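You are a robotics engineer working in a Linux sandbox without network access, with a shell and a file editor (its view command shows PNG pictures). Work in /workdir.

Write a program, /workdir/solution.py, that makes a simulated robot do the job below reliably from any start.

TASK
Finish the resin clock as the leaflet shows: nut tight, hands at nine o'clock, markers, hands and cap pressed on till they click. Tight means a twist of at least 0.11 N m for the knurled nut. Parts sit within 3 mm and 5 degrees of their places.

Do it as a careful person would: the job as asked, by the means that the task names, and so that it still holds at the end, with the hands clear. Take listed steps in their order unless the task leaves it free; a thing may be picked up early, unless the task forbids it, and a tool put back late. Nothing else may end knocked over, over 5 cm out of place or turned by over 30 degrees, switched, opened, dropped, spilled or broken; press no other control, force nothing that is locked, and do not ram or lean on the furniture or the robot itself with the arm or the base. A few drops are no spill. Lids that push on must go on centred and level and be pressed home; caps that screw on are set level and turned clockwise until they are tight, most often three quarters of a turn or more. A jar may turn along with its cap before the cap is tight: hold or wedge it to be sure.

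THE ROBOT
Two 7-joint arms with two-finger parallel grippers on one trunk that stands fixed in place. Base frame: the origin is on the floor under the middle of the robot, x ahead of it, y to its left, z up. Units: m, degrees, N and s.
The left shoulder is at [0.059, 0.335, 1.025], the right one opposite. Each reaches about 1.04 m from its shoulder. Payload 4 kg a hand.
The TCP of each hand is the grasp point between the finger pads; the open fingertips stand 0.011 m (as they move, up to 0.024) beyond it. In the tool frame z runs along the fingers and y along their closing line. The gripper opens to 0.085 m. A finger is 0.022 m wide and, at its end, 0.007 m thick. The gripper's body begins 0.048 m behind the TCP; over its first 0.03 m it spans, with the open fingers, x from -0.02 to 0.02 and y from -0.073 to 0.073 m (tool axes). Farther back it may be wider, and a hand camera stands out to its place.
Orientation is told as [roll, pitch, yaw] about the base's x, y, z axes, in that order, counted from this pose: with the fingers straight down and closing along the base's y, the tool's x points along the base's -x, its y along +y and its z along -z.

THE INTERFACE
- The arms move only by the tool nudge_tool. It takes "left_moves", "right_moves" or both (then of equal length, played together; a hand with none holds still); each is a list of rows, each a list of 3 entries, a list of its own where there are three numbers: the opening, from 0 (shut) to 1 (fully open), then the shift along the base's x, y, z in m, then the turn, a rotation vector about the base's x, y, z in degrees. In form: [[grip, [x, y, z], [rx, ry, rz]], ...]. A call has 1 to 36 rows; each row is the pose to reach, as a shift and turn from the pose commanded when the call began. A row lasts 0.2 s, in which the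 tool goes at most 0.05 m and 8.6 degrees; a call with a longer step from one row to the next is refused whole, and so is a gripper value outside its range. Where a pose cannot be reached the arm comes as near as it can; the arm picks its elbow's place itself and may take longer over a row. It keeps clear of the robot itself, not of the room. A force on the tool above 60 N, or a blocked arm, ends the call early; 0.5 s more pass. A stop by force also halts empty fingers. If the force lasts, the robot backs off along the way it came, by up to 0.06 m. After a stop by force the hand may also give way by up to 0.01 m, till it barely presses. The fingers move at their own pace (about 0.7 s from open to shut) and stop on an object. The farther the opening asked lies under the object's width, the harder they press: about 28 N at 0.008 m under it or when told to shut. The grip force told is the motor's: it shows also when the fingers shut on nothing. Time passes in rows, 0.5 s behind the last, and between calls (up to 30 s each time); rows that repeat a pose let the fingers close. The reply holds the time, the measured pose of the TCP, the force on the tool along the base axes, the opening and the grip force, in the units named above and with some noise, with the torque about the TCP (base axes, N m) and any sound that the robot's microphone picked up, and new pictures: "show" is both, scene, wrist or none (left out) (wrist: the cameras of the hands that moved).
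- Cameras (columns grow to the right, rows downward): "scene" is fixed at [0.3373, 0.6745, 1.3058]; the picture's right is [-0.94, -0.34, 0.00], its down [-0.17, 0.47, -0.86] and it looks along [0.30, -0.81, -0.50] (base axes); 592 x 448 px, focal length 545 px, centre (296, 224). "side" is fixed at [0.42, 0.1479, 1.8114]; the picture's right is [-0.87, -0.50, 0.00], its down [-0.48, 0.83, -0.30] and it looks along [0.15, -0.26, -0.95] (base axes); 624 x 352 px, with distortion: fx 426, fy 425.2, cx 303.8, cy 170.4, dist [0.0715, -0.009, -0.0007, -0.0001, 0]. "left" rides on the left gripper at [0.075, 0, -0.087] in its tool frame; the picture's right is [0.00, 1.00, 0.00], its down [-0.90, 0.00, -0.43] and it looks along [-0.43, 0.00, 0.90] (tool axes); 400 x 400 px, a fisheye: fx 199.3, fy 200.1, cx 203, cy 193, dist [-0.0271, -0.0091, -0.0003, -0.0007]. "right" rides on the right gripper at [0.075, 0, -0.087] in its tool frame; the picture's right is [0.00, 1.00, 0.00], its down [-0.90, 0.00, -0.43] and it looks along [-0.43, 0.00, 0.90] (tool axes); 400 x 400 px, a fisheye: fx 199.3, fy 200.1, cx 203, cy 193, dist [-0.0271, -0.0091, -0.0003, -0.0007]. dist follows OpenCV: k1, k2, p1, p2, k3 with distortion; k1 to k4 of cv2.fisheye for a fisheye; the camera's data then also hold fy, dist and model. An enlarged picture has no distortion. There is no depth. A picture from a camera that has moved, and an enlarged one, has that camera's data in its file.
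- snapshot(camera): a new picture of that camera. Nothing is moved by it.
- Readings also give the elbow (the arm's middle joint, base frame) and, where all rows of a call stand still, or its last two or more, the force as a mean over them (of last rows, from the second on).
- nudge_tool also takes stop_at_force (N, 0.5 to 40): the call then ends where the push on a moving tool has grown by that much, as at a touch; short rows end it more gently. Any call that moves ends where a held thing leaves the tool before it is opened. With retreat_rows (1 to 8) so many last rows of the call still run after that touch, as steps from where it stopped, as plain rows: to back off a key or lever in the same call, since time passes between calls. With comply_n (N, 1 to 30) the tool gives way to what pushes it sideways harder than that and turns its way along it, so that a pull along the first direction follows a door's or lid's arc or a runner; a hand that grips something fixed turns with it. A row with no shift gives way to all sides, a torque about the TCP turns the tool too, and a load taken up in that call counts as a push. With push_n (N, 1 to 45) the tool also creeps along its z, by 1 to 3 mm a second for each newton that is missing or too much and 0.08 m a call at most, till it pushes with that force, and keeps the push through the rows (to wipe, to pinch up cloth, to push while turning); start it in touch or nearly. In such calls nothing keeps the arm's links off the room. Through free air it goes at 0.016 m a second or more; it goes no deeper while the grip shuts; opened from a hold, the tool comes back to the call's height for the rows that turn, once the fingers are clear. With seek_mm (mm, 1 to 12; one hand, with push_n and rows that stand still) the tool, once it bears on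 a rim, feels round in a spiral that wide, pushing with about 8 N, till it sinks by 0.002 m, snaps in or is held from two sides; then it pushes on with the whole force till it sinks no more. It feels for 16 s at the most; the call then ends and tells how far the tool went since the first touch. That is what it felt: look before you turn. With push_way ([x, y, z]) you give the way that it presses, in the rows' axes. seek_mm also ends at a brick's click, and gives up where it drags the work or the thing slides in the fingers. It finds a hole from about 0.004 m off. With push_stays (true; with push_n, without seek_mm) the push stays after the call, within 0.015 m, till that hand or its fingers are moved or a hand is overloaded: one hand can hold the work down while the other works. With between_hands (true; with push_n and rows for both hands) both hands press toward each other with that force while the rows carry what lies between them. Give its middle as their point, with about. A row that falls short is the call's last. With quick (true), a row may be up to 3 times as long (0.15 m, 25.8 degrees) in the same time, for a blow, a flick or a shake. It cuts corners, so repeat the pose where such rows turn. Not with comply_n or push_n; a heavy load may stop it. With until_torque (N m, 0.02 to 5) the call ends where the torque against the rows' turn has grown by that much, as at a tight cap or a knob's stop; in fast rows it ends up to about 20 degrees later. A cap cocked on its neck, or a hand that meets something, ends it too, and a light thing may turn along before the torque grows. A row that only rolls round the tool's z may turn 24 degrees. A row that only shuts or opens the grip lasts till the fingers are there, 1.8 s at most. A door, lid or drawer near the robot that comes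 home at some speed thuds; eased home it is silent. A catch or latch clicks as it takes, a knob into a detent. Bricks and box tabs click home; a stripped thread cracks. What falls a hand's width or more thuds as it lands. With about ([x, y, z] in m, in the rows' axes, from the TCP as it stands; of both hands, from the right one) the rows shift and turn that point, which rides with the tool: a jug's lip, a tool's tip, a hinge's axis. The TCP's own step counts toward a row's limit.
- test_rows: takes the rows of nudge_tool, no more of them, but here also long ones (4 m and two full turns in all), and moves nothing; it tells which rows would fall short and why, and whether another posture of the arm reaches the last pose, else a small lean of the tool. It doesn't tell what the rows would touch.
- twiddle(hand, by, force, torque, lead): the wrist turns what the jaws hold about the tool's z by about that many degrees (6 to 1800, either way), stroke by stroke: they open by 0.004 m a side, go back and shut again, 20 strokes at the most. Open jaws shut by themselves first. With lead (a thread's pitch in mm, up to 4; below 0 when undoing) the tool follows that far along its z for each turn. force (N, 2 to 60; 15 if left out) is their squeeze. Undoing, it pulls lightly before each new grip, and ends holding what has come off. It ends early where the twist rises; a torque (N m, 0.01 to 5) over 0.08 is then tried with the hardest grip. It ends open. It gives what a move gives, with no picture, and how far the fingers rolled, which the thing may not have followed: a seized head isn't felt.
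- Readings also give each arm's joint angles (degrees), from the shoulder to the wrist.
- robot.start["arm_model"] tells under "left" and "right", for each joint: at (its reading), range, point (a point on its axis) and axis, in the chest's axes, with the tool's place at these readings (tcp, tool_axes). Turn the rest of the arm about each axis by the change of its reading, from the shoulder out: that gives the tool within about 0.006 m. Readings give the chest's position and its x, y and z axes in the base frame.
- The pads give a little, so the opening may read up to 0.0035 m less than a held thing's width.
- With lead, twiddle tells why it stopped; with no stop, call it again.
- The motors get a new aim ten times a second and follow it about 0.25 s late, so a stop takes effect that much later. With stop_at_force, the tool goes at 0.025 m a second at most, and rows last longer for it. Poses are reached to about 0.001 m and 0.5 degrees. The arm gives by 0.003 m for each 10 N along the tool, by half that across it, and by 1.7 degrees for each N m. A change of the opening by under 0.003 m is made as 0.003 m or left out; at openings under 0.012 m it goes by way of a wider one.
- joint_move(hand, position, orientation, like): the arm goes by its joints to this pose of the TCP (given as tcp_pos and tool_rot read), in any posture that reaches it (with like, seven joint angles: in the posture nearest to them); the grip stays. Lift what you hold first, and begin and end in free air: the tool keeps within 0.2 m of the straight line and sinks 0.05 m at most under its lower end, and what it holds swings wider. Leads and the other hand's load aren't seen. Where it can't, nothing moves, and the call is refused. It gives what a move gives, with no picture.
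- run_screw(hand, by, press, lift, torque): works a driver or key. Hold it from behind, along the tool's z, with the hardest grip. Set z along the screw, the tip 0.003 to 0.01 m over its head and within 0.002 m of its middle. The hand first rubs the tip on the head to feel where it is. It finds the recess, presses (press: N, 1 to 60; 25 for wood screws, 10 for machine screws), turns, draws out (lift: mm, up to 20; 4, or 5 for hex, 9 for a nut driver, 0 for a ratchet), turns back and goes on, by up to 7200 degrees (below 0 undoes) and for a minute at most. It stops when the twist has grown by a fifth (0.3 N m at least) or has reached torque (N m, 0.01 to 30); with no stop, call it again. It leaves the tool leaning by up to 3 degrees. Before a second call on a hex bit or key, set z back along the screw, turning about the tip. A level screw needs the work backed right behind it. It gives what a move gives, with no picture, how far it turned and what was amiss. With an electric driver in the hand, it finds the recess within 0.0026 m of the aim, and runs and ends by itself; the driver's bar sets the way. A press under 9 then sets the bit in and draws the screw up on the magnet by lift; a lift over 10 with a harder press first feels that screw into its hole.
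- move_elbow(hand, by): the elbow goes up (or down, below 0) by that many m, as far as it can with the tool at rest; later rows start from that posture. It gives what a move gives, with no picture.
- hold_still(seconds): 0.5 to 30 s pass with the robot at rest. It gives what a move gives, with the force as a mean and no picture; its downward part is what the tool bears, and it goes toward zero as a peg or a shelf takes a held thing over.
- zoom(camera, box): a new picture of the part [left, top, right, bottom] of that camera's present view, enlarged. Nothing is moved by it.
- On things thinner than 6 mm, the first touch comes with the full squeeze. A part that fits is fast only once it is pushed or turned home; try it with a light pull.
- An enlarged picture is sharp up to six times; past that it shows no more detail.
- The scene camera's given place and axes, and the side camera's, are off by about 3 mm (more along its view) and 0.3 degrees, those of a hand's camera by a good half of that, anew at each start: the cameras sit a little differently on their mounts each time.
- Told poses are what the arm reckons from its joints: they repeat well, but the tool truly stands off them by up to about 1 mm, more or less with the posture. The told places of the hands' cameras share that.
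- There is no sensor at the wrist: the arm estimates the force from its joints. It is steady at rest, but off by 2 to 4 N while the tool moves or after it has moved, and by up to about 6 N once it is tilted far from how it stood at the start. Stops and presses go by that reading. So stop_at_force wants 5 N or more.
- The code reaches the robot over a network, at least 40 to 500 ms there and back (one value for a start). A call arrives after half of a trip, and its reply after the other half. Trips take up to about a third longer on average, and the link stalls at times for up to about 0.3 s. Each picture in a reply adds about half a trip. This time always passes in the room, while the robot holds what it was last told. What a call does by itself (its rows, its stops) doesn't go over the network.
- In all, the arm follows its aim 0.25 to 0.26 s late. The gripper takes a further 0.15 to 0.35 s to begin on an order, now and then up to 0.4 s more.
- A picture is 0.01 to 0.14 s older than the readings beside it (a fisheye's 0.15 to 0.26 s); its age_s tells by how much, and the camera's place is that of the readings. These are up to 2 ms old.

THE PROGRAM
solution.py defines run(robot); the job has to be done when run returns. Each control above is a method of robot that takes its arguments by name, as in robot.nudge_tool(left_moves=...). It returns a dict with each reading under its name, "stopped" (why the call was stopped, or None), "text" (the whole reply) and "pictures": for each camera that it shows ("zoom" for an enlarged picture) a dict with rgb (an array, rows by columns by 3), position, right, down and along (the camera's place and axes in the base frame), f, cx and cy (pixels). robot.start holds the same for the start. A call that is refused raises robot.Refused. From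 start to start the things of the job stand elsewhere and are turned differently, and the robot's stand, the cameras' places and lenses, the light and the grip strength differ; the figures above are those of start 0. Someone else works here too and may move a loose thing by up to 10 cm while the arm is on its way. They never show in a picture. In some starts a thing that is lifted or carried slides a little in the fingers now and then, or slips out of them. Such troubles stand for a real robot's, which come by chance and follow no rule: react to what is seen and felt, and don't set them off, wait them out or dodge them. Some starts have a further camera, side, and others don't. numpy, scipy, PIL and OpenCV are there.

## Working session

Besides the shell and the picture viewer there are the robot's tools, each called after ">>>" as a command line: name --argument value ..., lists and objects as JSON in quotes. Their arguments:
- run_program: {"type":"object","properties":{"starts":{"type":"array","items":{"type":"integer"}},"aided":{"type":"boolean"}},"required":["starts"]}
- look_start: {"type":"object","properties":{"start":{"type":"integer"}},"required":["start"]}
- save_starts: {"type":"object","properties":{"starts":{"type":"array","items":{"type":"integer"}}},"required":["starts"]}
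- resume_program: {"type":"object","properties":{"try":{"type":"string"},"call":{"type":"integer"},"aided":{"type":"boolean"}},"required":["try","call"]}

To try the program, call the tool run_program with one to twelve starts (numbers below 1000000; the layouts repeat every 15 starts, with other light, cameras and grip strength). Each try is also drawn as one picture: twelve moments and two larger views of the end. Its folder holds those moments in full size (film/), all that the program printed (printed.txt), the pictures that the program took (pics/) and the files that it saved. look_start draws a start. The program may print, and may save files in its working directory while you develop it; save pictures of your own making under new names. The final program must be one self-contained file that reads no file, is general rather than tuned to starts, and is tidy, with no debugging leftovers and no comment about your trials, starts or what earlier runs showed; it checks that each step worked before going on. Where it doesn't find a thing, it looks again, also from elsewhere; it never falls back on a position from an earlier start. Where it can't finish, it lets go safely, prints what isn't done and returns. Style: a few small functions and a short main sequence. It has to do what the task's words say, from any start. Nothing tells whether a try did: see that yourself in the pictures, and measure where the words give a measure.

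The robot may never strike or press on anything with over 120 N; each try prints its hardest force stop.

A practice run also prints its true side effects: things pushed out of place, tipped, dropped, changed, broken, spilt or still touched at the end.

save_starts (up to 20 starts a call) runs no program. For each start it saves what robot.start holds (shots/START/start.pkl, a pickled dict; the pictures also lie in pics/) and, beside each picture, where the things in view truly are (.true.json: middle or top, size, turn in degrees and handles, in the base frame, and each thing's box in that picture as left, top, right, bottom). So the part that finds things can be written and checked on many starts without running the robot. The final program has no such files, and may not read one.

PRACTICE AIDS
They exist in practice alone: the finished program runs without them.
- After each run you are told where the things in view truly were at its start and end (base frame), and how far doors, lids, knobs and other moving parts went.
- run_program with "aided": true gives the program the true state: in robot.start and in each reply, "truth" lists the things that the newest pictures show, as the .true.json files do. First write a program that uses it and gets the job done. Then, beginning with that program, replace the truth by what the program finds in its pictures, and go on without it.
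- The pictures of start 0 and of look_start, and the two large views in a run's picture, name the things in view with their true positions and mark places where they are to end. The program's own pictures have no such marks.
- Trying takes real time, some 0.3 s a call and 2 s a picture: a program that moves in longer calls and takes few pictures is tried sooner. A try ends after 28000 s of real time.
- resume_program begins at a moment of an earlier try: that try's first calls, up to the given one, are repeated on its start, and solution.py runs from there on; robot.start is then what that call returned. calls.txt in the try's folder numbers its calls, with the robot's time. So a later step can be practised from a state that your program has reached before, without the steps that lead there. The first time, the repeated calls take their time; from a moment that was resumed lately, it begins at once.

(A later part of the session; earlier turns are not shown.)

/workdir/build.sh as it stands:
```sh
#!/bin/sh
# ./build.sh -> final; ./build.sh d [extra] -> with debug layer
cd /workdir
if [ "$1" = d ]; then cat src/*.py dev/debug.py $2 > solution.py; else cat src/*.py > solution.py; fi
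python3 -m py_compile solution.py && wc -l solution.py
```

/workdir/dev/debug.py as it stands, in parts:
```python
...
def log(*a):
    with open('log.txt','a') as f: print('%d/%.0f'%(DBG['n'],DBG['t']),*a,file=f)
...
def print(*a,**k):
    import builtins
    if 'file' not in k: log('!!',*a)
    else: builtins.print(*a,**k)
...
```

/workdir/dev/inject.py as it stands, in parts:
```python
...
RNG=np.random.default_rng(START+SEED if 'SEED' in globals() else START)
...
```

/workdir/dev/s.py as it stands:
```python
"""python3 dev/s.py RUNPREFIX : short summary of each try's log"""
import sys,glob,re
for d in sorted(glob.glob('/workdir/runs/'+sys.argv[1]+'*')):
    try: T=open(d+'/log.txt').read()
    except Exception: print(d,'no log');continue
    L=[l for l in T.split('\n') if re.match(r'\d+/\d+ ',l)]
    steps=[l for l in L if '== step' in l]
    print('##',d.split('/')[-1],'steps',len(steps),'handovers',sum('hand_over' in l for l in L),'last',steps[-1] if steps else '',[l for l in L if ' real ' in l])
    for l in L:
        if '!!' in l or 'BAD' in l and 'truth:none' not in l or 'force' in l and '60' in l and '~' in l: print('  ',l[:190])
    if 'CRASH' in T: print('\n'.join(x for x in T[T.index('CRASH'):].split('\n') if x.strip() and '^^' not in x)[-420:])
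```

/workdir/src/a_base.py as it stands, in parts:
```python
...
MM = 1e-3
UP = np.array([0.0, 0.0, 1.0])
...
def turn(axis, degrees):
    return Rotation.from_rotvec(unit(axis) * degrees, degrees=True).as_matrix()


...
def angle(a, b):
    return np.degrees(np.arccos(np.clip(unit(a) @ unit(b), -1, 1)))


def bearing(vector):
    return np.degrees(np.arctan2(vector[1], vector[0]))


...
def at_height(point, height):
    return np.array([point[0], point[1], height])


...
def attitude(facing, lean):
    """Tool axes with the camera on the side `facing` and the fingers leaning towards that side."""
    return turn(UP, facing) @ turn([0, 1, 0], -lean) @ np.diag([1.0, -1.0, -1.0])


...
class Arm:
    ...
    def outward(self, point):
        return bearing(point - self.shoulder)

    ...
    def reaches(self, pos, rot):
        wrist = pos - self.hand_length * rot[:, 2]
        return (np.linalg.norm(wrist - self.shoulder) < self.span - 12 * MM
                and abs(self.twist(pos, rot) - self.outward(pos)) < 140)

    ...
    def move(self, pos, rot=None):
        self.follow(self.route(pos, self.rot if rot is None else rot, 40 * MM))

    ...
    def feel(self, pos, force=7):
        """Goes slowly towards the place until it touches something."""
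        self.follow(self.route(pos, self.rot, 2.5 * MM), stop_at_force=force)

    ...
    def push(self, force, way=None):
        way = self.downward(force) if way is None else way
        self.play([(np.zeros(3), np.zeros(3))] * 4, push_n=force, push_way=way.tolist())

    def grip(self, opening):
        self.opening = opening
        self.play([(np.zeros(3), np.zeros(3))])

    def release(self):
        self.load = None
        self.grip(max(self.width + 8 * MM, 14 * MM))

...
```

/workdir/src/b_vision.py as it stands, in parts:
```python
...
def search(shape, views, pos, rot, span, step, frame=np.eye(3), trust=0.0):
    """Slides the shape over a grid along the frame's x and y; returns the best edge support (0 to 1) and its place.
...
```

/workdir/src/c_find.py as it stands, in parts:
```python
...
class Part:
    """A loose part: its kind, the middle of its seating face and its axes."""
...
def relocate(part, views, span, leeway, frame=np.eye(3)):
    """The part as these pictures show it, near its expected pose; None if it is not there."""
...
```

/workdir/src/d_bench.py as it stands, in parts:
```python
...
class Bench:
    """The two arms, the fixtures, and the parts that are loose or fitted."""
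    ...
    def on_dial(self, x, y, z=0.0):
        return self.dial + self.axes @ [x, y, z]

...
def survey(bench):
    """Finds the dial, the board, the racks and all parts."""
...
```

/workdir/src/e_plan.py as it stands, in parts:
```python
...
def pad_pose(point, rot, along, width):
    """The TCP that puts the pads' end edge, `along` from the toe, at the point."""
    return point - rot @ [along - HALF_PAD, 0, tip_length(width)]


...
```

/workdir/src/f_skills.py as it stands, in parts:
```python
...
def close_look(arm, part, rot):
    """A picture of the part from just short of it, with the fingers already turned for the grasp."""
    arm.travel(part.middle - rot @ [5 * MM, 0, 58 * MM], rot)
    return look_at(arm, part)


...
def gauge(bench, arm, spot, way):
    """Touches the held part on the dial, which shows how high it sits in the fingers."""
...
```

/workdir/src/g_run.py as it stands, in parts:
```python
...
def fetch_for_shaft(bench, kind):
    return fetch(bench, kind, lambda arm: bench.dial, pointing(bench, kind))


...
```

```bash
cd /workdir; ls runs | tail -20; cat dev/debug.py; cat dev/inject.py dev/e.py; cat dev/sum.sh
```

```text
039_start202
039_start34
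040_start206
040_start207
040_start208
040_start209
040_start210
040_start211
041_start60
041_start63
041_start66
041_start69
041_start72
041_start74
042_start75
042_start77
042_start78
042_start80
042_start82
042_start88

# ======== debug layer
import pickle,re,traceback,time as _time
np.set_printoptions(suppress=True,linewidth=200,precision=1,floatmode='fixed')
DBG=dict(t=0,truth=[],views=[],n=0,ids=[],states={})
def log(*a):
    with open('log.txt','a') as f: print('%d/%.0f'%(DBG['n'],DBG['t']),*a,file=f)
class Spy:
    def __init__(s,r): s.r=r;s.start=dict(r.start);s.Refused=r.Refused
    def __getattr__(s,k):
        f=getattr(s.r,k)
        def g(**kw):
            o=f(**kw);DBG['n']+=1;DBG['t']=o.get('t',DBG['t'])
            if 'left_joint angles' in o:
                with open('joints.txt','a') as jf: jf.write('%d %s %s\n'%(DBG['n'],k,' '.join(str(v) for h in('left','right') for kk in('_joint angles','_tcp_pos','_tool_rot','_elbow') for v in o[h+kk])))
            if o.get('pictures'):
                DBG['truth']=o.get('truth') or []
                for p in o['pictures'].values(): p['truth']=DBG['truth'];p['n']=DBG['n']
            ex=[l for l in o['text'].split('\n') if not re.match(r'(t:|left_|right_|chest|truth|(left|right) joints allow|stops so far)',l) and 'changed by as much' not in l and l.strip()]
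            ex=[l for l in ex if k!='zoom' or l.startswith('heard')]
            if ex: log('    ~',k,' | '.join(ex)[:230])
            return o
        return g
def desc(p): return 'None' if p is None else '%s %s%s m%.2f'%(p.kind,p.pos*1000,'U' if p.axis[2]>.995 else 'D' if p.axis[2]<-.995 else 'L%.0f/t%.0f'%(bearing(p.axis),angle(p.axis,UP)),p.match)+(' yaw%.1f'%bearing(p.rot[:,0]) if p.shape.blade else '')
def bbox_centre(p):
    if p.kind=='hour hand': return p.pos+p.rot@[0.0225,0,0.0035]
    return p.pos+p.axis*(p.height+p.shape.cylinders[-1][1]*MM)/2
def vs_truth(p,views,place=None):
    T=[t for v in views for t in v.get('truth',[])];c=place if p is None else bbox_centre(p)
    T=[t for t in T if np.linalg.norm(t['centre']-c)<0.025]
    if not T: return 'truth:none'
    t=min(T,key=lambda t:np.linalg.norm(t['centre']-c));e=(c-t['centre'])*1000
    bad=p is None or t['name'].split()[-1]!=p.kind.split()[-1] or t['name'][0]!=p.kind[0] and 'marker' in p.kind or np.linalg.norm(e)>3.5 or ('marker' in p.kind and abs(t['tilt']-angle(p.axis,UP))>20)
    return 'truth:%s err%s tilt%s%s'%(t['name'] if bad else '',e,t['tilt'],' BAD' if bad else '')
def keep(tag,views,**more):
    DBG['views'].append(dict(tag=tag,n=DBG['n'],views=[{k:cv2.imencode('.jpg',v[...,::-1],[1,96])[1] if k=='rgb' else v for k,v in w.items() if isinstance(k,str) and k not in('tones','known hands')} for w in views],**{k:(v.kind,v.pos,v.rot) if isinstance(v,Part) else v for k,v in more.items()}))
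def hook(name):
    def deco(h):
        f=globals()[name];globals()[name]=lambda *a,**k:h(f,*a,**k)
    return deco
@hook('identify')
def _(f,views,place,kinds,levels,leaning):
    p=f(views,place,kinds,levels,leaning)
    if p or not leaning: log('identify'+' LEAN'*leaning,place[:2]*1000,desc(p),vs_truth(p,views,place));keep('id',views,part=p,place=place,kinds=kinds,levels=levels)
    return p
@hook('relocate')
def _(f,part,views,span,leeway,frame=np.eye(3)):
    p=f(part,views,span,leeway,frame);log('  relocate',desc(p),'shift',p and (p.pos-part.pos)*1000,'turn %.1f'%(angle(p.axis,part.axis) if p else 0),vs_truth(p,views,part.middle));keep('re',views,part=p,prior=part,span=span,leeway=leeway,frame=frame);return p
@hook('measure_seat')
def _(f,shape,view,expected):
    p=f(shape,view,expected);log('  seat',p*1000,'shift',(p-expected)*1000,'m%.2f'%refine(shape,[view],p,np.eye(3),(3,3,.1,.01,.01,.01),(0.7,))[0]);keep('seat',[view],shape=tuple(shape),pos=p,prior=expected);return p
@hook('take_stock')
def _(f,bench,views,least,dial_too):
    log('take_stock',least,'missing',bench.missing())
    def gen():
        for v in views: keep('tile',[v]);yield v
    f(bench,gen(),least,dial_too);log('stock done; missing',bench.missing())
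@hook('survey')
def _(f,bench):
    f(bench);log('dial',bench.dial*1000,'yaw %.1f'%bearing(bench.axes[:,0]),'board',bench.board[0]*1000,'racks',[(r[0]-bench.dial)[:2]*1000 for r in bench.racks],'mount',[a.mount_error*1000 for a in bench.arms],'height err %.1f'%(bench.arms[0].height_error*1000))
@hook('pick')
def _(f,bench,arm,part,grasp,any_width=False):
    log('pick',arm.name,desc(part),'twist %.0f lean %.0f open %.0f'%(arm.twist(grasp.pos,grasp.rot)-arm.outward(grasp.pos),90-angle(grasp.rot[:,0],UP),grasp.opening*1000),'rough' if any_width else 'rise %.1f'%(1e3*(pad_corners(*grasp[:3])[:2].mean(0)-part.pos)@part.axis),'grazing'*int(grasp.grazing));f(bench,arm,part,grasp,any_width)
@hook('take')
def _(f,arm,part,grasp,any_width=False):
    try: f(arm,part,grasp,any_width)
    finally: log('  take',arm.name,'off',(arm.pos-grasp.pos)@grasp.rot*1000,'w%.1f'%(arm.width*1000),'F',np.array(arm.reading[arm.name+'_contact_force']))
@hook('gauge')
def _(f,bench,arm,spot,way):
    a=arm.load.pos;f(bench,arm,spot,way);log('  gauge',arm.rot@(arm.load.pos-a)*1000)
@hook('mate')
def _(f,bench,arm,target,*a):
    n=DBG['n'];seat=target.pos
    try: r=f(bench,arm,target,*a)
    finally: log('  mate tries %.0f at'%((DBG['n']-n)/4),(arm.held.pos-seat)*1000,'lean %.0f'%angle(arm.rot[:,2],-UP))
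    return r
@hook('press')
def _(f,arm,top,opening,force=0):
    h=f(arm,top,opening,force);log('  press',force,'excess %.1f'%((h-top[2])*1000),'clicked' if Arm.clicked else '');return h
@hook('put_down')
def _(f,bench,arm):
    log('put_down',arm.name);f(bench,arm)
@hook('persevere')
def _(f,bench,kind,step):
    if kind=='survey': return f(bench,kind,step)
    P=lambda L:[(p.kind,p.pos,p.rot) for p in L]
    DBG['states'][DBG['n']]=dict(dial=bench.dial.copy(),axes=bench.axes,board=bench.board,racks=bench.racks,stands=bench.stands,loose=P(bench.loose),fitted=P(bench.fitted),arms=[(a.mount_error,np.median(a.camera_offsets,axis=0),a.cruise,a.opening,a.height_error) for a in bench.arms])
    pickle.dump(DBG['states'],open('states.pkl','wb'))
    log('== step',kind,bench.count(kind)+1);f(bench,kind,step)
def restore(robot,run,n):
    if 'left_tcp_pos' not in robot.start: robot.start.update(robot.hold_still(seconds=.5))
    if 'left' not in (robot.start.get('pictures') or {}): robot.start['pictures']={h:robot.snapshot(camera=h)['pictures'][h] for h in('left','right')}
    S=pickle.load(open('/workdir/runs/%s/states.pkl'%run,'rb'))[n];b=Bench(robot);DBG['n']+=n
    for k in('dial','axes','board','racks'): setattr(b,k,S[k])
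    for k in('loose','fitted'): setattr(b,k,[Part(*p) for p in S[k]])
    b.stands=S['stands'] if S['stands'] and isinstance(S['stands'][0],np.ndarray) else [stand_under(b,p) for p in b.loose+[Part(*p) for p in S['stands']] if p.kind.split()[-1] in('disc','washer','hand')]
    for a,s in zip(b.arms,S['arms']): a.mount_error,a.camera_offsets,a.cruise,a.opening=s[0],[s[1]]*9,s[2],s[3];a.height_error=(s+(0,))[4]
    return b
def carry_on(b,steps=99):
    todo=[(kind,step) for kind,step in LEAFLET for _ in range(KIT[kind]-b.count(kind))]
    for kind,step in todo[:steps]: persevere(b,kind,step)
def print(*a,**k):
    import builtins
    if 'file' not in k: log('!!',*a)
    else: builtins.print(*a,**k)
_run=run
def run(robot):
    t0=_time.time()
    try: (globals().get('experiment') or _run)(Spy(robot))
    except Exception: log('CRASH',traceback.format_exc())
    finally:
        import resource;log('real %.0f s, cpu %.0f, rss %.0f'%(_time.time()-t0,_time.process_time(),resource.getrusage(0).ru_maxrss/1e3))
        pickle.dump(DBG['views'],open('views.pkl','wb'))
@hook('hand_over')
def _(f,bench,giver,seat):
    log('hand_over from',giver.name,'load axis',giver.load.axis);return f(bench,giver,seat)
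@hook('drag')
def _(f,bench,arm,part,touch):
    log('drag',arm.name,desc(part),'facing %.0f lean %.0f'%(bearing(touch.rot[:,0]),90-angle(touch.rot[:,0],UP)));f(bench,arm,part,touch)
def resume(robot):
    if not robot.start.get('pictures'): robot.start['pictures']={h:robot.snapshot(camera=h)['pictures'][h] for h in('left','right')}
    return Arm(robot,'left'),Arm(robot,'right')
@hook('follow_dial')
def _(f,bench):
    R=globals()['refine'];got=[]
    def spy(*a,**k): got.append(R(*a,**k));return got[-1]
    globals()['refine']=spy
    try: f(bench)
    finally: globals()['refine']=R
    m,p,r=got[-1];log('dial now',bench.dial*1000,'yaw %.1f'%bearing(bench.axes[:,0]),'seen m%.2f'%m,p*1000,'yaw %.1f'%bearing(r[:,0]))
_go_home=Arm.go_home
def go_home(a):
    log('go_home',a.name,np.array(a.reading[a.name+'_joint angles']));_go_home(a)
Arm.go_home=go_home

# ======== own fault injection: opens the fingers during a carry
import os
START=int(re.search(r'start(\d+)',os.getcwd()).group(1)) if re.search(r'start(\d+)',os.getcwd()) else 0
RNG=np.random.default_rng(START+SEED if 'SEED' in globals() else START)
INJ=dict(left={},count=None,on=False)
@hook('carry')
def _(f,bench,arm,pos,rot):
    k=arm.load.kind
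    if INJ['count'] is None and INJ['left'].get(k,0)>0: INJ['count']=int(RNG.integers(2,15));INJ['left'][k]-=1
    INJ['on']=True
    try: f(bench,arm,pos,rot)
    finally: INJ['on']=False
_follow=Arm.follow
def follow(arm,route,**o):
    if INJ['on'] and INJ['count'] is not None:
        if INJ['count']>=min(len(route)-1,21): INJ['count']=max(0,INJ['count']-(len(route)-1))
        else:
            k=INJ['count'];INJ['count']=None;(p0,r0),*poses=route[:k+5]
            g=(arm.width+5*MM)/FULL_OPENING
            rows=[[float(g if i>=k-1 else 0),[float(v) for v in p-p0],[float(v) for v in Rotation.from_matrix(r@r0.T).as_rotvec(degrees=True)]] for i,(p,r) in enumerate(poses)]
            rows+=[[float(g)]+rows[-1][1:]]*2
            arm.call(arm.robot.nudge_tool,**{arm.name+'_moves':rows})
            log('!! INJECTED drop of',arm.load.kind,'row',k,'at',arm.held.pos*1000)
            arm.opening=g*FULL_OPENING;arm.move(arm.pos+UP*.03);arm.grip(0)
            raise Setback('injected drop')
    return _follow(arm,route,**o)
Arm.follow=follow
def flat_test(robot,drops=2,kinds=('centre disc','washer','nut','hour hand','minute hand','cap')):
    b=Bench(robot);survey(b)
    INJ['left']={k:drops for k in kinds}
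    for kind,step in LEAFLET[2:]:
        try: persevere(b,kind,step)
        except Unfinished as e:
            print('UNFINISHED',e);free_hands(b);b.fitted.append(Part(kind,b.dial+UP*STACK[kind],np.eye(3)))
        INJ['count']=None
    for a in b.arms: a.park()
def experiment(robot):
    P=persevere
    def pers(b,kind,step):
        INJ['count']=None
        if kind in STACK: INJ['left']={kind:1}
        else: INJ['left']={kind:int(RNG.random()<0.15)}
        try: P(b,kind,step)
        except Unfinished as e:
            if kind not in STACK: raise
            print('UNFINISHED',e);free_hands(b);b.fitted.append(Part(kind,b.dial+UP*STACK[kind],np.eye(3)))
    globals()['persevere']=pers
    _run(robot)
python3 /workdir/dev/s.py $1 | grep -v 'relocate minute hand.*knurled nut\|injected drop' | sed 's/; the commanded pose is now the measured one//; s/; trying again//' | cut -c1-170
```

```bash
cd /workdir; for s in 75 77 80; do echo == $s; grep -n -i "washer" runs/042_start$s/log.txt | cut -c1-220 | head -50; done
```

```text
== 75
5:82/115 take_stock 0.11 missing ['brass marker', 'white marker', 'centre disc', 'washer', 'nut', 'hour hand', 'minute hand', 'cap']
9:99/150 identify [781.2 145.3] washer [784.2 149.7 760.0]U m0.70 truth: err[-0.8 -0.3 -0.0] tilt0
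269:787/1329 == step washer 1
270:788/1330 pick left washer [784.2 149.7 760.0]U m0.70 twist 15 lean 21 open 35 rise -5.0 
271:791/1334   relocate washer [784.6 149.6 759.9]U m0.82 shift [ 0.4 -0.1 -0.1] turn 0.0 truth: err[-0.4 -0.4 -0.1] tilt0
273:796/1344 !! INJECTED drop of washer row 9 at [724.3 -94.7 822.1]
274:798/1347 !! washer: injected drop; trying again
277:803/1357 take_stock 0.09 missing ['washer']
280:815/1381 stock done; missing ['washer']
282:819/1387 take_stock 0.11 missing ['washer']
283:827/1407 identify [756.4 -36.2] washer [749.6 -33.6 774.4]U m0.66 truth: err[-0.4 -0.6  0.4] tilt0
284:827/1407 identify LEAN [756.4 -36.2] washer [749.5 -33.3 774.4]U m0.64 truth: err[-0.5 -0.3  0.4] tilt0
286:827/1407 pick right washer [749.6 -33.6 774.4]U m0.66 twist -25 lean 12 open 35 rise -0.5 grazing
287:830/1413   relocate washer [749.3 -33.2 774.3]U m0.73 shift [-0.3  0.4 -0.1] turn 0.0 truth: err[-0.7 -0.2  0.3] tilt0
289:835/1422 !! washer: the fingers hold 0 mm instead of 25; trying again
291:839/1427 take_stock 0.09 missing ['washer']
292:847/1444 identify [755.3 -37.6] washer [750.0 -41.6 774.5]U m0.65 truth: err[ 0.1 -0.6  0.5] tilt0
293:847/1444 identify LEAN [755.3 -37.6] washer [750.0 -41.1 774.6]U m0.65 truth: err[-0.1 -0.1  0.6] tilt0
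295:847/1444 pick right washer [750.0 -41.1 774.6]U m0.65 twist -45 lean 29 open 35 rise -0.6 grazing
296:850/1451   relocate washer [749.7 -41.0 774.5]U m0.80 shift [-0.3  0.2 -0.1] turn 0.0 truth: err[-0.4  0.0  0.5] tilt0
299:855/1459 !! washer: the fingers hold 0 mm instead of 25; trying again
301:859/1465 take_stock 0.09 missing ['washer']
302:867/1483 identify [757.0 -38.0] washer [751.6 -40.7 774.7]U m0.69 truth: err[-0.4  0.3  0.7] tilt0
303:867/1483 identify LEAN [757.0 -38.0] washer [751.6 -40.5 774.6]U m0.67 truth: err[-0.5  0.5  0.6] tilt0
305:867/1483 pick right washer [751.6 -40.7 774.7]U m0.69 twist -15 lean 13 open 35 rise -0.5 grazing
306:870/1488   relocate washer [751.7 -40.9 774.5]U m0.75 shift [ 0.1 -0.2 -0.1] turn 0.0 truth: err[-0.3  0.2  0.5] tilt0
308:875/1498 !! washer: the fingers hold 0 mm instead of 25; trying again
310:879/1502 take_stock 0.09 missing ['washer']
311:887/1519 identify [758.7 -37.2] washer [752.7 -40.3 774.6]U m0.68 truth: err[-0.3 -1.3  0.6] tilt0
312:887/1519 identify LEAN [758.7 -37.2] washer [752.6 -40.0 774.6]U m0.67 truth: err[-0.4 -1.0  0.6] tilt0
314:887/1519 pick right washer [752.7 -40.3 774.6]U m0.68 twist -45 lean 12 open 35 rise -0.5 grazing
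315:890/1526   relocate washer [752.4 -39.0 774.6]U m0.76 shift [-0.2  1.2  0.1] turn 0.0 truth: err[-0.6 -0.0  0.6] tilt0
317:895/1535 !! washer: the fingers hold 0 mm instead of 25; trying again
319:899/1540 take_stock 0.09 missing ['washer']
320:907/1558 identify [757.7 -38.6] washer [751.9 -41.2 774.5]U m0.69 truth: err[-0.1 -0.2  0.5] tilt0
321:907/1558 identify LEAN [757.7 -38.6] washer [751.9 -41.1 774.5]U m0.64 truth: err[-0.1 -0.1  0.5] tilt0
323:907/1558 pick right washer [751.9 -41.2 774.5]U m0.69 twist -35 lean 37 open 35 rise -0.5 grazing
324:910/1565   relocate washer [751.7 -41.1 774.2]U m0.65 shift [-0.2  0.1 -0.2] turn 0.0 truth: err[-0.3 -0.1  0.2] tilt0
327:919/1577   relocate washer [ 713.9 -161.4  818.1]U m0.70 shift [ 0.3  0.1 -0.4] turn 1.0 truth: err[-1.1 -0.4  0.1] tilt1
== 77
5:82/135 take_stock 0.11 missing ['brass marker', 'white marker', 'centre disc', 'washer', 'nut', 'hour hand', 'minute hand', 'cap']
9:99/173 identify [779.7 148.3] washer [784.7 150.7 759.5]U m0.72 truth: err[-0.2  0.7 -0.5] tilt0
222:707/1347 == step washer 1
223:708/1348 pick left washer [784.7 150.7 759.5]U m0.72 twist 15 lean 21 open 35 rise -5.0 
224:712/1357   relocate washer [785.0 150.8 759.4]U m0.81 shift [ 0.2  0.1 -0.1] turn 0.0 truth: err[-0.0  0.8 -0.6] tilt0
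226:717/1369 !! INJECTED drop of washer row 12 at [725.3 -94.2 819.6]
227:719/1371 !! washer: injected drop; trying again
229:723/1380 take_stock 0.09 missing ['washer']
230:731/1400 identify [734.3 -86.0] washer [727.1 -86.8 773.2]U m0.67 truth: err[-1.0  0.3 -0.8] tilt0
231:731/1400 identify LEAN [734.3 -86.0] washer [727.1 -86.6 773.1]U m0.65 truth: err[-1.0  0.4 -0.9] tilt0
233:731/1400 pick right washer [727.1 -86.8 773.2]U m0.67 twist 25 lean 12 open 35 rise -0.0 grazing
234:734/1406   relocate washer [727.1 -87.3 773.0]U m0.66 shift [-0.0 -0.6 -0.2] turn 0.0 truth: err[-1.0 -0.3 -1.0] tilt0
236:739/1416 !! washer: the fingers hold 0 mm instead of 25; trying again
238:743/1421 take_stock 0.09 missing ['washer']
239:751/1441 identify [721.8 -76.0] washer [723.7 -82.3 773.1]U m0.68 truth: err[-1.3 -0.3 -0.9] tilt0
240:751/1441 identify LEAN [721.8 -76.0] washer [723.7 -82.2 773.1]U m0.63 truth: err[-1.3 -0.2 -0.9] tilt0
242:751/1441 pick right washer [723.7 -82.3 773.1]U m0.68 twist 55 lean 11 open 35 rise -0.0 grazing
243:754/1448   relocate washer [723.6 -82.7 772.9]U m0.64 shift [-0.1 -0.4 -0.2] turn 0.0 truth: err[-1.4 -0.7 -1.1] tilt0
245:759/1457 !! washer: the fingers hold 0 mm instead of 25; trying again
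247:763/1463 take_stock 0.09 missing ['washer']
248:771/1483 identify [720.2 -78.8] washer [725.6 -81.9 772.7]U m0.70 truth: err[-0.4  0.1 -1.3] tilt0
249:771/1483 identify LEAN [720.2 -78.8] washer [725.5 -82.0 772.8]U m0.64 truth: err[-0.4  0.0 -1.2] tilt0
251:771/1483 pick right washer [725.6 -81.9 772.7]U m0.70 twist 85 lean 11 open 35 rise -0.0 grazing
252:774/1491   relocate washer [725.4 -82.6 772.5]U m0.70 shift [-0.1 -0.7 -0.2] turn 0.0 truth: err[-0.6 -0.6 -1.5] tilt0
254:779/1501 !! washer: the fingers hold 0 mm instead of 25; trying again
256:783/1508 take_stock 0.09 missing ['washer']
257:791/1528 identify [722.2 -78.4] washer [727.3 -81.4 772.7]U m0.69 truth: err[-0.7 -0.4 -1.3] tilt0
258:791/1528 identify LEAN [722.2 -78.4] washer [727.4 -81.6 772.9]U m0.64 truth: err[-0.6 -0.5 -1.1] tilt0
260:791/1528 pick right washer [727.3 -81.4 772.7]U m0.69 twist 15 lean 11 open 35 rise 0.0 grazing
261:794/1534   relocate washer [727.1 -81.6 772.5]U m0.68 shift [-0.2 -0.2 -0.2] turn 0.0 truth: err[-0.9 -0.6 -1.5] tilt0
263:799/1544 !! washer: the fingers hold 0 mm instead of 25; trying again
265:803/1550 take_stock 0.09 missing ['washer']
266:811/1569 identify [720.8 -77.4] washer [726.7 -78.5 772.6]U m0.70 truth: err[-1.3  0.5 -1.4] tilt0
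267:811/1569 identify LEAN [720.8 -77.4] washer [726.7 -78.7 772.7]U m0.65 truth: err[-1.2  0.3 -1.3] tilt0
269:811/1569 pick right washer [726.7 -78.5 772.6]U m0.70 twist -65 lean 25 open 35 rise -0.0 grazing
270:814/1578   relocate washer [726.9 -79.3 772.5]U m0.84 shift [ 0.2 -0.8 -0.1] turn 0.0 truth: err[-1.1 -0.3 -1.5] tilt0
273:819/1588 !! washer: the fingers hold 0 mm instead of 25; trying again
275:823/1594 take_stock 0.09 missing ['washer']
277:832/1616 identify [723.1 -75.9] washer [728.5 -77.9 772.8]U m0.70 truth: err[-0.5  0.1 -1.2] tilt0
278:832/1616 identify LEAN [723.1 -75.9] washer [728.5 -78.1 773.0]U m0.64 truth: err[-0.5 -0.1 -1.0] tilt0
280:832/1616 pick right washer [728.5 -77.9 772.8]U m0.70 twist -35 lean 12 open 35 rise -0.0 grazing
281:835/1623   relocate washer [728.5 -78.8 772.6]U m0.74 shift [ 0.0 -0.8 -0.2] turn 0.0 truth: err[-0.5 -0.8 -1.4] tilt0
284:844/1637   relocate washer [ 714.8 -162.0  816.6]U m0.69 shift [-0.0 -0.3 -0.3] turn 1.4 truth: err[-1.3  0.0 -2.4] tilt1
== 80
5:82/114 take_stock 0.11 missing ['brass marker', 'white marker', 'centre disc', 'washer', 'nut', 'hour hand', 'minute hand', 'cap']
9:99/147 identify [780.2 195.5] washer [784.7 199.2 759.9]U m0.69 truth: err[-0.3 -0.8 -0.1] tilt0
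246:758/1246 == step washer 1
247:759/1247 pick left washer [784.7 199.2 759.9]U m0.69 twist 10 lean 15 open 35 rise -5.0 
248:762/1251   relocate washer [785.2 199.3 759.9]U m0.81 shift [ 0.5  0.1 -0.1] turn 0.0 truth: err[ 0.2 -0.7 -0.1] tilt0
250:767/1261 !! INJECTED drop of washer row 11 at [723.0 -46.3 821.4]
251:769/1264 !! washer: injected drop; trying again
253:773/1272 take_stock 0.09 missing ['washer']
254:781/1289 identify [738.8  -6.5] washer [734.2  -5.1 774.3]U m0.68 truth: err[ 0.2 -2.1  0.3] tilt0
255:781/1289 identify LEAN [738.8  -6.5] washer [734.1  -4.8 774.2]U m0.64 truth: err[ 0.0 -1.8  0.2] tilt0
257:781/1289 pick right washer [734.2  -5.1 774.3]U m0.68 twist -55 lean 12 open 35 rise -0.3 grazing
258:784/1296   relocate washer [733.5  -3.9 774.1]U m0.73 shift [-0.7  1.2 -0.1] turn 0.0 truth: err[-0.5 -0.9  0.1] tilt0
260:789/1305 !! washer: the fingers hold 0 mm instead of 25; trying again
262:794/1312 take_stock 0.09 missing ['washer']
263:801/1324 identify [740.5   0.1] washer [735.1  -2.8 774.4]U m0.68 truth: err[ 0.1 -0.8  0.4] tilt0
264:801/1324 identify LEAN [740.5   0.1] washer [735.1  -2.9 774.5]U m0.64 truth: err[ 0.0 -0.9  0.5] tilt0
266:801/1324 pick right washer [735.1  -2.8 774.4]U m0.68 twist 65 lean 17 open 35 rise -0.4 grazing
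267:805/1336   relocate washer [735.8  -3.6 774.2]U m0.75 shift [ 0.6 -0.9 -0.2] turn 0.0 truth: err[ 0.8 -1.6  0.2] tilt0
269:810/1344 !! washer: the fingers hold 0 mm instead of 25; trying again
271:814/1350 take_stock 0.09 missing ['washer']
272:821/1363 identify [734.2   0.1] washer [729.1  -2.6 774.1]U m0.71 truth: err[ 0.1 -0.6  0.1] tilt0
273:821/1363 identify LEAN [734.2   0.1] washer [729.1  -2.5 774.1]U m0.68 truth: err[ 0.0 -0.4  0.1] tilt0
275:821/1363 pick right washer [729.1  -2.6 774.1]U m0.71 twist 55 lean 11 open 35 rise -0.1 grazing
276:825/1375   relocate washer [729.6  -3.1 774.0]U m0.64 shift [ 0.5 -0.5 -0.2] turn 0.0 truth: err[ 0.6 -1.1 -0.0] tilt0
278:830/1384 !! washer: the fingers hold 0 mm instead of 25; trying again
280:835/1391 take_stock 0.09 missing ['washer']
282:843/1405 identify [736.7   1.4] washer [732.0  -2.1 773.8]U m0.71 truth: err[ 0.0 -1.1 -0.2] tilt0
283:843/1405 identify LEAN [736.7   1.4] washer [732.2  -2.1 773.7]U m0.67 truth: err[ 0.2 -1.1 -0.3] tilt0
285:843/1405 pick right washer [732.0  -2.1 773.8]U m0.71 twist -70 lean 27 open 35 rise -0.0 grazing
286:847/1417   relocate washer [731.9  -2.1 773.6]U m0.82 shift [-0.1 -0.0 -0.2] turn 0.0 truth: err[-0.1 -1.1 -0.4] tilt0
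289:856/1430   relocate washer [ 716.5 -114.2  818.2]U m0.67 shift [ 0.2 -0.1 -0.2] turn 0.9 truth: err[-0.5 -1.2 -0.8] tilt1
```

```bash
cd /workdir; cat > dev/gz.py <<'E'
import glob,re
for f in sorted(glob.glob('runs/0[34]*/log.txt')):
    L=open(f).read().split('\n')
    for i,l in enumerate(L):
        if 'pick' in l and 'washer' in l and 'grazing' in l:
            t=[x for x in L[i:i+6] if ' take ' in x]
            m=re.search(r'pick (\w+) washer (\[.*?\])(\S+) .*twist (\S+) lean (\S+)',l)
            print(f[5:-8],*m.groups(),t[0].split('off')[1] if t else None)
E
python3 dev/gz.py
```

```text
030_start31 right [739.5 -22.7 774.2] U 0 14  [ 1.2 -2.7 -0.8] w23.5 F [-1.3 -0.1  3.3]
030_start31 right [731.0 -40.5 774.4] U -0 17  [ 1.8  0.4 -1.8] w0.0 F [ 1.1 -1.3  2.7]
030_start31 right [732.9 -38.6 774.3] U 30 14  [ 1.8 -1.3 -0.6] w23.5 F [-2.3  0.0  2.4]
030_start32 left [763.6  85.8 756.4] L179/t27 9 47  [ 1.2  2.5 -0.2] w24.8 F [-0.7 -1.0  3.5]
041_start60 left [753.0  24.3 751.7] U -55 18  [ 0.4  0.0 -0.7] w23.7 F [4.4 1.1 3.7]
041_start63 left [731.8 103.7 773.5] U 0 6  [ 1.8  0.4 -2.2] w0.0 F [ 1.5 -1.1  3.3]
041_start63 left [731.8 103.3 773.1] U -30 7  [ 1.1  0.1 -2.4] w0.0 F [2.0 0.9 3.5]
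041_start63 left [740.2 112.6 774.0] U 0 9  [ 1.6 -1.1 -1.7] w0.0 F [1.5 1.2 3.3]
041_start63 left [738.9 103.7 773.2] U 0 14  [ 1.5 -2.0 -1.0] w23.6 F [ 3.7 -1.0  2.2]
041_start69 right [732.0  -7.6 773.3] U 0 9  [ 0.9 -2.4 -0.9] w23.6 F [-1.5  1.1  3.0]
042_start75 right [749.6 -33.6 774.4] U -25 12  [ 0.9 -0.2 -2.1] w0.0 F [-1.5  0.7  3.5]
042_start75 right [750.0 -41.1 774.6] U -45 29  [ 1.3 -1.0 -2.1] w0.0 F [-0.8  1.0  1.0]
042_start75 right [751.6 -40.7 774.7] U -15 13  [ 0.5  0.1 -1.9] w0.0 F [-1.4  1.9  4.2]
042_start75 right [752.7 -40.3 774.6] U -45 12  [ 0.5 -0.5 -1.8] w0.0 F [-1.2 -0.1  3.1]
042_start75 right [751.9 -41.2 774.5] U -35 37  [ 0.2  0.1 -0.3] w23.7 F [-0.5  0.3  3.2]
042_start77 right [727.1 -86.8 773.2] U 25 12  [ 0.1  0.0 -2.1] w0.0 F [-0.1  0.8  1.8]
042_start77 right [723.7 -82.3 773.1] U 55 11  [ 1.7 -0.0 -1.8] w0.0 F [1.1 0.8 3.0]
042_start77 right [725.6 -81.9 772.7] U 85 11  [ 0.4  1.0 -2.2] w0.0 F [-0.2  0.9  3.8]
042_start77 right [727.3 -81.4 772.7] U 15 11  [ 1.9 -0.5 -1.7] w0.0 F [-0.8  1.2  3.4]
042_start77 right [726.7 -78.5 772.6] U -65 25  [ 1.5  0.8 -2.2] w0.0 F [ 1.4 -0.4  2.5]
042_start77 right [728.5 -77.9 772.8] U -35 12  [ 0.4 -1.6 -0.9] w23.5 F [0.3 1.3 3.5]
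042_start78 left [731.3  97.7 774.5] U -20 13  [ 0.8 -2.8 -0.3] w23.6 F [0.8 1.0 3.7]
042_start80 right [734.2  -5.1 774.3] U -55 12  [ 1.3 -0.1 -1.8] w0.0 F [0.5 1.7 2.5]
042_start80 right [735.1  -2.8 774.4] U 65 17  [ 0.7  1.7 -1.9] w0.0 F [0.9 0.4 2.8]
042_start80 right [729.1  -2.6 774.1] U 55 11  [ 1.5  0.1 -1.4] w0.0 F [-2.4  0.3  2.8]
042_start80 right [732.0  -2.1 773.8] U -70 27  [ 0.6 -0.2 -0.5] w23.7 F [-4.0  1.4  3.2]
042_start82 left [774.0  58.3 751.8] U -45 29  [ 0.1 -0.1 -0.9] w23.6 F [-1.0 -2.5  3.4]
042_start88 right [731.3 -71.5 773.9] U 0 12  [ 0.5  0.6 -1.0] w23.2 F [-0.6  0.2  1.7]
```

```bash
cd /workdir; grep -n "blocked" -B28 -A22 runs/042_start75/log.txt | cut -c1-200
```

```text
355-1001/1905 dial now [ 729.2 -129.7  773.8] yaw -0.0 seen m0.79 [ 730.2 -130.0  773.8] yaw 0.0
356-1001/1905 == step hour hand 1
357-1001/1905 pick right hour hand [ 704.5 -351.2  761.3]U m0.74 yaw-89.7 twist -90 lean 15 open 28 rise -1.0 
358-1004/1913   relocate hour hand [ 704.9 -352.1  761.4]U m0.72 yaw-89.8 shift [ 0.4 -0.9  0.1] turn 0.0 truth: err[-0.0 -0.6  2.0] tilt0
359-1007/1918   take right off [-0.1 -1.1  0.0] w18.1 F [-1.4 -0.2  1.3]
360-1009/1922 !! INJECTED drop of hour hand row 1 at [ 710.5 -316.8  783.9]
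361-1011/1924 !! hour hand: injected drop; trying again
362-1015/1930 dial now [ 729.2 -129.7  773.8] yaw -0.0 seen m0.77 [ 730.2 -128.7  773.8] yaw 0.6
363-1015/1930 take_stock 0.09 missing ['hour hand']
364-1021/1939 identify [ 705.7 -340.5] hour hand [ 706.4 -342.6  760.7]U m0.75 yaw-85.5 truth: err[-0.8 -0.0  1.2] tilt0
365-1021/1939 identify LEAN [ 705.7 -340.5] hour hand [ 706.3 -342.6  760.7]U m0.69 yaw-85.5 truth: err[-0.8 -0.0  1.4] tilt0
366-1021/1939 stock done; missing []
367-1021/1939 pick right hour hand [ 706.4 -342.6  760.7]U m0.75 yaw-85.5 twist 110 lean 15 open 28 rise 1.0 
368-1024/1948   relocate hour hand [ 706.9 -342.9  760.8]U m0.75 yaw-85.7 shift [ 0.6 -0.3  0.1] turn 0.0 truth: err[-0.3 -0.3  1.4] tilt0
369-1027/1954   take right off [-0.2  0.0  0.7] w17.2 F [-1.7 -0.6  1.0]
370-1029/1960     ~ nudge_tool stopped in row 18 (right hand): the held thing left the tool; the commanded pose is now the measured one
371-1029/1960 !! hour hand: stopped in row 18 (right hand): the held thing left the tool; the commanded pose is now the measured one; trying again
372-1033/1964 dial now [ 729.2 -129.7  773.8] yaw -0.0 seen m0.79 [ 730.0 -130.0  773.8] yaw 0.0
373-1033/1964 take_stock 0.09 missing ['hour hand']
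374-1039/1972 identify [ 686.2 -235.9] None truth:white marker err[  9.2 -11.9   6.8] tilt0 BAD
375-1039/1972 identify LEAN [ 686.2 -235.9] hour hand [ 685.1 -237.8  784.4]L63/t152 m0.81 yaw-133.9 truth: err[-0.0  0.2  0.0] tilt152
376-1039/1972 stock done; missing []
377-1039/1972 pick right hour hand [ 685.1 -237.8  784.4]L63/t152 m0.81 yaw-133.9 twist 39 lean 0 open 23 rough 
378-1042/1978   relocate hour hand [ 685.2 -238.2  784.5]L62/t152 m0.77 yaw-134.7 shift [ 0.1 -0.4  0.1] turn 0.4 truth: err[-0.1  0.0  0.1] tilt152
379-1045/1984   take right off [-0.3 -0.1 -0.1] w14.0 F [-2.4  0.9  1.3]
380-1045/1984 hand_over from right load axis [ 0.5 -0.0  0.9]
381-1047/1989     ~ nudge_tool right hand out of reach, approached as far as the arm can: row 13 (row 13: joint 6 at its end (1 is at the shoulder); short by 0.005 m and 5.0 degrees)
382-1048/1994     ~ nudge_tool the left wrist leant on something, up to 37 N | hardest press of base, trunk or arm so far: 37 N
383:1049/1995     ~ nudge_tool the left wrist leant on something, up to 62 N | hardest press of base, trunk or arm so far: 61 N | stopped in row 2 (left hand): the arm was blocked (hand on something o
384:1049/1995 !! hour hand: stopped in row 2 (left hand): the arm was blocked (hand on something outside); the commanded pose is now the measured one; trying again
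385-1050/2000     ~ nudge_tool the left wrist leant on something, up to 12 N | hardest press of base, trunk or arm so far: 61 N
386-1050/2000 put_down right
387-1051/2004     ~ nudge_tool hardest press of base, trunk or arm so far: 61 N
388-1052/2005     ~ nudge_tool hardest press of base, trunk or arm so far: 61 N
389-1053/2007     ~ nudge_tool hardest press of base, trunk or arm so far: 61 N
390-1054/2009     ~ nudge_tool hardest press of base, trunk or arm so far: 61 N
391-1055/2010     ~ nudge_tool hardest press of base, trunk or arm so far: 61 N
392-1056/2015     ~ nudge_tool hardest press of base, trunk or arm so far: 61 N
393-1056/2015 go_home right [-20.4  12.8  -9.2  91.4   2.1  75.8  11.0]
394-1057/2016     ~ joint_move hardest press of base, trunk or arm so far: 61 N
395-1058/2019     ~ nudge_tool hardest press of base, trunk or arm so far: 61 N
396-1060/2021     ~ nudge_tool hardest press of base, trunk or arm so far: 61 N
397-1061/2021 identify [ 674.2 -129.7] hour hand [664.8 -65.7 779.8]U m0.72 yaw-95.6 truth:hour hand err[-0.4 -0.1  5.8] tilt176 BAD
398-1061/2021 identify LEAN [ 674.2 -129.7] hour hand [664.6 -66.9 781.7]D m0.83 yaw-95.6 truth: err[-0.6 -1.0 -0.1] tilt176
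399-1062/2026     ~ nudge_tool hardest press of base, trunk or arm so far: 61 N
400-1063/2026 dial now [ 729.2 -129.7  773.8] yaw -0.0 seen m0.79 [ 730.0 -129.4  773.8] yaw 0.1
401-1063/2026 pick right hour hand [664.6 -66.9 781.7]D m0.83 yaw-95.6 twist -116 lean 0 open 23 rough 
402-1064/2032     ~ nudge_tool hardest press of base, trunk or arm so far: 61 N
403-1065/2033     ~ nudge_tool hardest press of base, trunk or arm so far: 61 N
404-1066/2033   relocate hour hand [664.8 -67.1 781.9]D m0.79 yaw-95.6 shift [ 0.2 -0.2  0.1] turn 0.0 truth: err[-0.4 -1.2 -0.0] tilt176
405-1067/2035     ~ nudge_tool hardest press of base, trunk or arm so far: 61 N
406-1068/2038     ~ nudge_tool hardest press of base, trunk or arm so far: 61 N
```

```bash
cd /workdir; cat dev/j.py; python3 dev/j.py 042_start75 0 1044 1052;  python3 dev/j.py 042_start75 1 1044 1052; grep -n "hand_over" -A4 runs/04[12]*/log.txt | grep -A4 "axis \[.* [01]\.[0-9]\]" | grep -i "leant\|blocked\|out of reach" | cut -c1-220 | head -20; grep -l "leant" runs/0[34]*/log.txt
```

```text
import sys,glob,numpy as np
np.set_printoptions(suppress=True,precision=0,linewidth=200)
def J(run):
    R=[l.split() for l in open(glob.glob('/workdir/runs/'+run+'*/joints.txt')[0])]
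    return np.array([int(r[0]) for r in R]),np.array([[float(v) for v in r[2:]] for r in R]).reshape(-1,2,16)
if __name__=='__main__':
    n,A=J(sys.argv[1]);h=int(sys.argv[2]);lo,hi=map(int,sys.argv[3:5])
    for k,a in zip(n,A[:,h]):
        if lo<=k<=hi: print(k,a[:7],a[7:10]*1000,a[10:13])
1044 [-15.  13.  -2.  91.   0.  76.  13.] [ 448.  420. 1050.] [  0.   0. 180.]
1045 [-15.  13.  -2.  91.   0.  76.  13.] [ 448.  420. 1050.] [  0.   0. 180.]
1046 [-15.  13.  -2.  91.   0.  76.  13.] [ 448.  420. 1050.] [  0.   0. 180.]
1047 [-15.  13.  -2.  91.   0.  76.  13.] [ 448.  420. 1050.] [  0.   0. 180.]
1048 [-21.  91. -39.  91. -89.  66.  85.] [612.  11. 858.] [ 105.   -6. -162.]
1049 [-21.  91. -39.  91. -89.  66.  85.] [613.  12. 859.] [ 105.   -6. -162.]
1050 [-15.  13.  -2.  91.   0.  76.  12.] [ 449.  420. 1049.] [   0.    0. -180.]
1051 [-15.  13.  -2.  91.   0.  76.  13.] [ 449.  420. 1048.] [   0.   -0. -180.]
1052 [-15.  13.  -2.  91.   0.  76.  13.] [ 449.  420. 1048.] [   0.   -0. -180.]
1044 [  2.  56. -12.  65.  11.  60.  31.] [ 670. -253.  799.] [  -0.   -0. -135.]
1045 [  2.  56. -12.  65.  11.  60.  31.] [ 670. -253.  799.] [  -0.   -0. -135.]
1046 [  2.  53. -12.  63.  11.  66.  32.] [ 670. -253.  842.] [  -0.   -0. -135.]
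1047 [-10.  92. -35.   6. -26. 118.  25.] [ 653. -180.  871.] [ -69.    5. -151.]
1048 [-10.  92. -35.   6. -26. 118.  26.] [ 653. -181.  872.] [ -68.    5. -151.]
1049 [-10.  92. -35.   6. -26. 118.  26.] [ 653. -181.  871.] [ -68.    5. -151.]
1050 [-10.  92. -35.   6. -26. 118.  26.] [ 654. -181.  871.] [ -68.    5. -151.]
1051 [-26.  67. -45.  68. -13.  56.  99.] [ 673. -154.  867.] [ -0.  52. -92.]
1052 [-26.  69. -45.  68. -13.  55. 101.] [ 674. -153.  841.] [  0.  52. -91.]
runs/042_start75/log.txt-381-1047/1989     ~ nudge_tool right hand out of reach, approached as far as the arm can: row 13 (row 13: joint 6 at its end (1 is at the shoulder); short by 0.005 m and 5.0 degrees)
runs/042_start75/log.txt-382-1048/1994     ~ nudge_tool the left wrist leant on something, up to 37 N | hardest press of base, trunk or arm so far: 37 N
runs/042_start75/log.txt-383-1049/1995     ~ nudge_tool the left wrist leant on something, up to 62 N | hardest press of base, trunk or arm so far: 61 N | stopped in row 2 (left hand): the arm was blocked (hand on someth
runs/042_start75/log.txt-384-1049/1995 !! hour hand: stopped in row 2 (left hand): the arm was blocked (hand on something outside); the commanded pose is now the measured one; trying again
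runs/042_start75/log.txt
```

```bash
cd /workdir; cp dev/e.py dev/e_full.py; cat > dev/e2.py <<'E'
def experiment(robot):
    b=Bench(robot);survey(b)
    arm=fetch_for_shaft(b,'washer')
    spot=b.on_dial(0,0.07*arm.side)
    def lay():
        gauge(b,arm,spot,0);arm.feel(arm.pos-UP*5*MM,6);arm.release();arm.move(arm.pos+UP*30*MM)
    lay();pos=spot.copy()
    for i in range(60):
        lean=float(RNG.choice([0,6,12,20,30,40]));along=float(RNG.choice([1,2.5,4.5]) if lean>6 else RNG.choice([3,6,11]));push=float(RNG.choice([3,8]));room=float(RNG.choice([5,10]))
        aside=float(RNG.choice([-30,0,30]))
        rot=attitude(arm.outward(pos)+aside,lean)
        if not arm.reaches(pos+UP*.06,rot): rot=attitude(arm.outward(pos),lean)
        if not arm.reaches(pos+UP*.06,rot): continue
        try:
            arm.opening=42*MM
            part=Part('washer',pos,np.eye(3));v=close_look(arm,part,rot)
            T=[t for t in v['truth'] if 'washer' in t['name']]
            if T: part=Part('washer',at_height(T[0]['centre'],b.dial[2]),np.eye(3))
            found=relocate(part,[v],7*MM,(3,3,.2,.01,.01,.01)) or part
            pos=at_height(found.pos,b.dial[2]);w=25*MM
            g=pad_pose(pos+UP*along*MM*np.sin(np.radians(lean)),rot,along*MM,w)
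            arm.opening=w+room*MM
            arm.move(g-rot[:,2]*22*MM,rot);arm.feel(g-UP*3*MM,8);arm.push(max(6,push),-UP);p0=arm.pos
            arm.opening=0;arm.push(push,-UP);arm.grip(0);w1=arm.width;d=(arm.pos-p0)@rot*1000
            err=(pos-T[0]['centre'])@turn(UP,bearing(rot[:,0]))*1000 if T else np.zeros(3)
            tilt=90-angle(arm.rot[:,1],UP)
            arm.held=found;arm.move(arm.pos+UP*12*MM);arm.grip(0)
            log('TRY',lean,along,push,room,aside,'%.1f %.1f'%(w1*1000,arm.width*1000),*['%.1f'%x for x in (*d,*err[:2],tilt)])
            if arm.width>20*MM: lay();pos=spot.copy()
            else: arm.load=None
        except Setback as e:
            log('TRYFAIL',lean,along,push,room,aside,str(e)[:60]);arm.load=None;arm.grip(40*MM)
E
./build.sh d "dev/inject.py dev/e2.py"
```

```text
1869 solution.py
```

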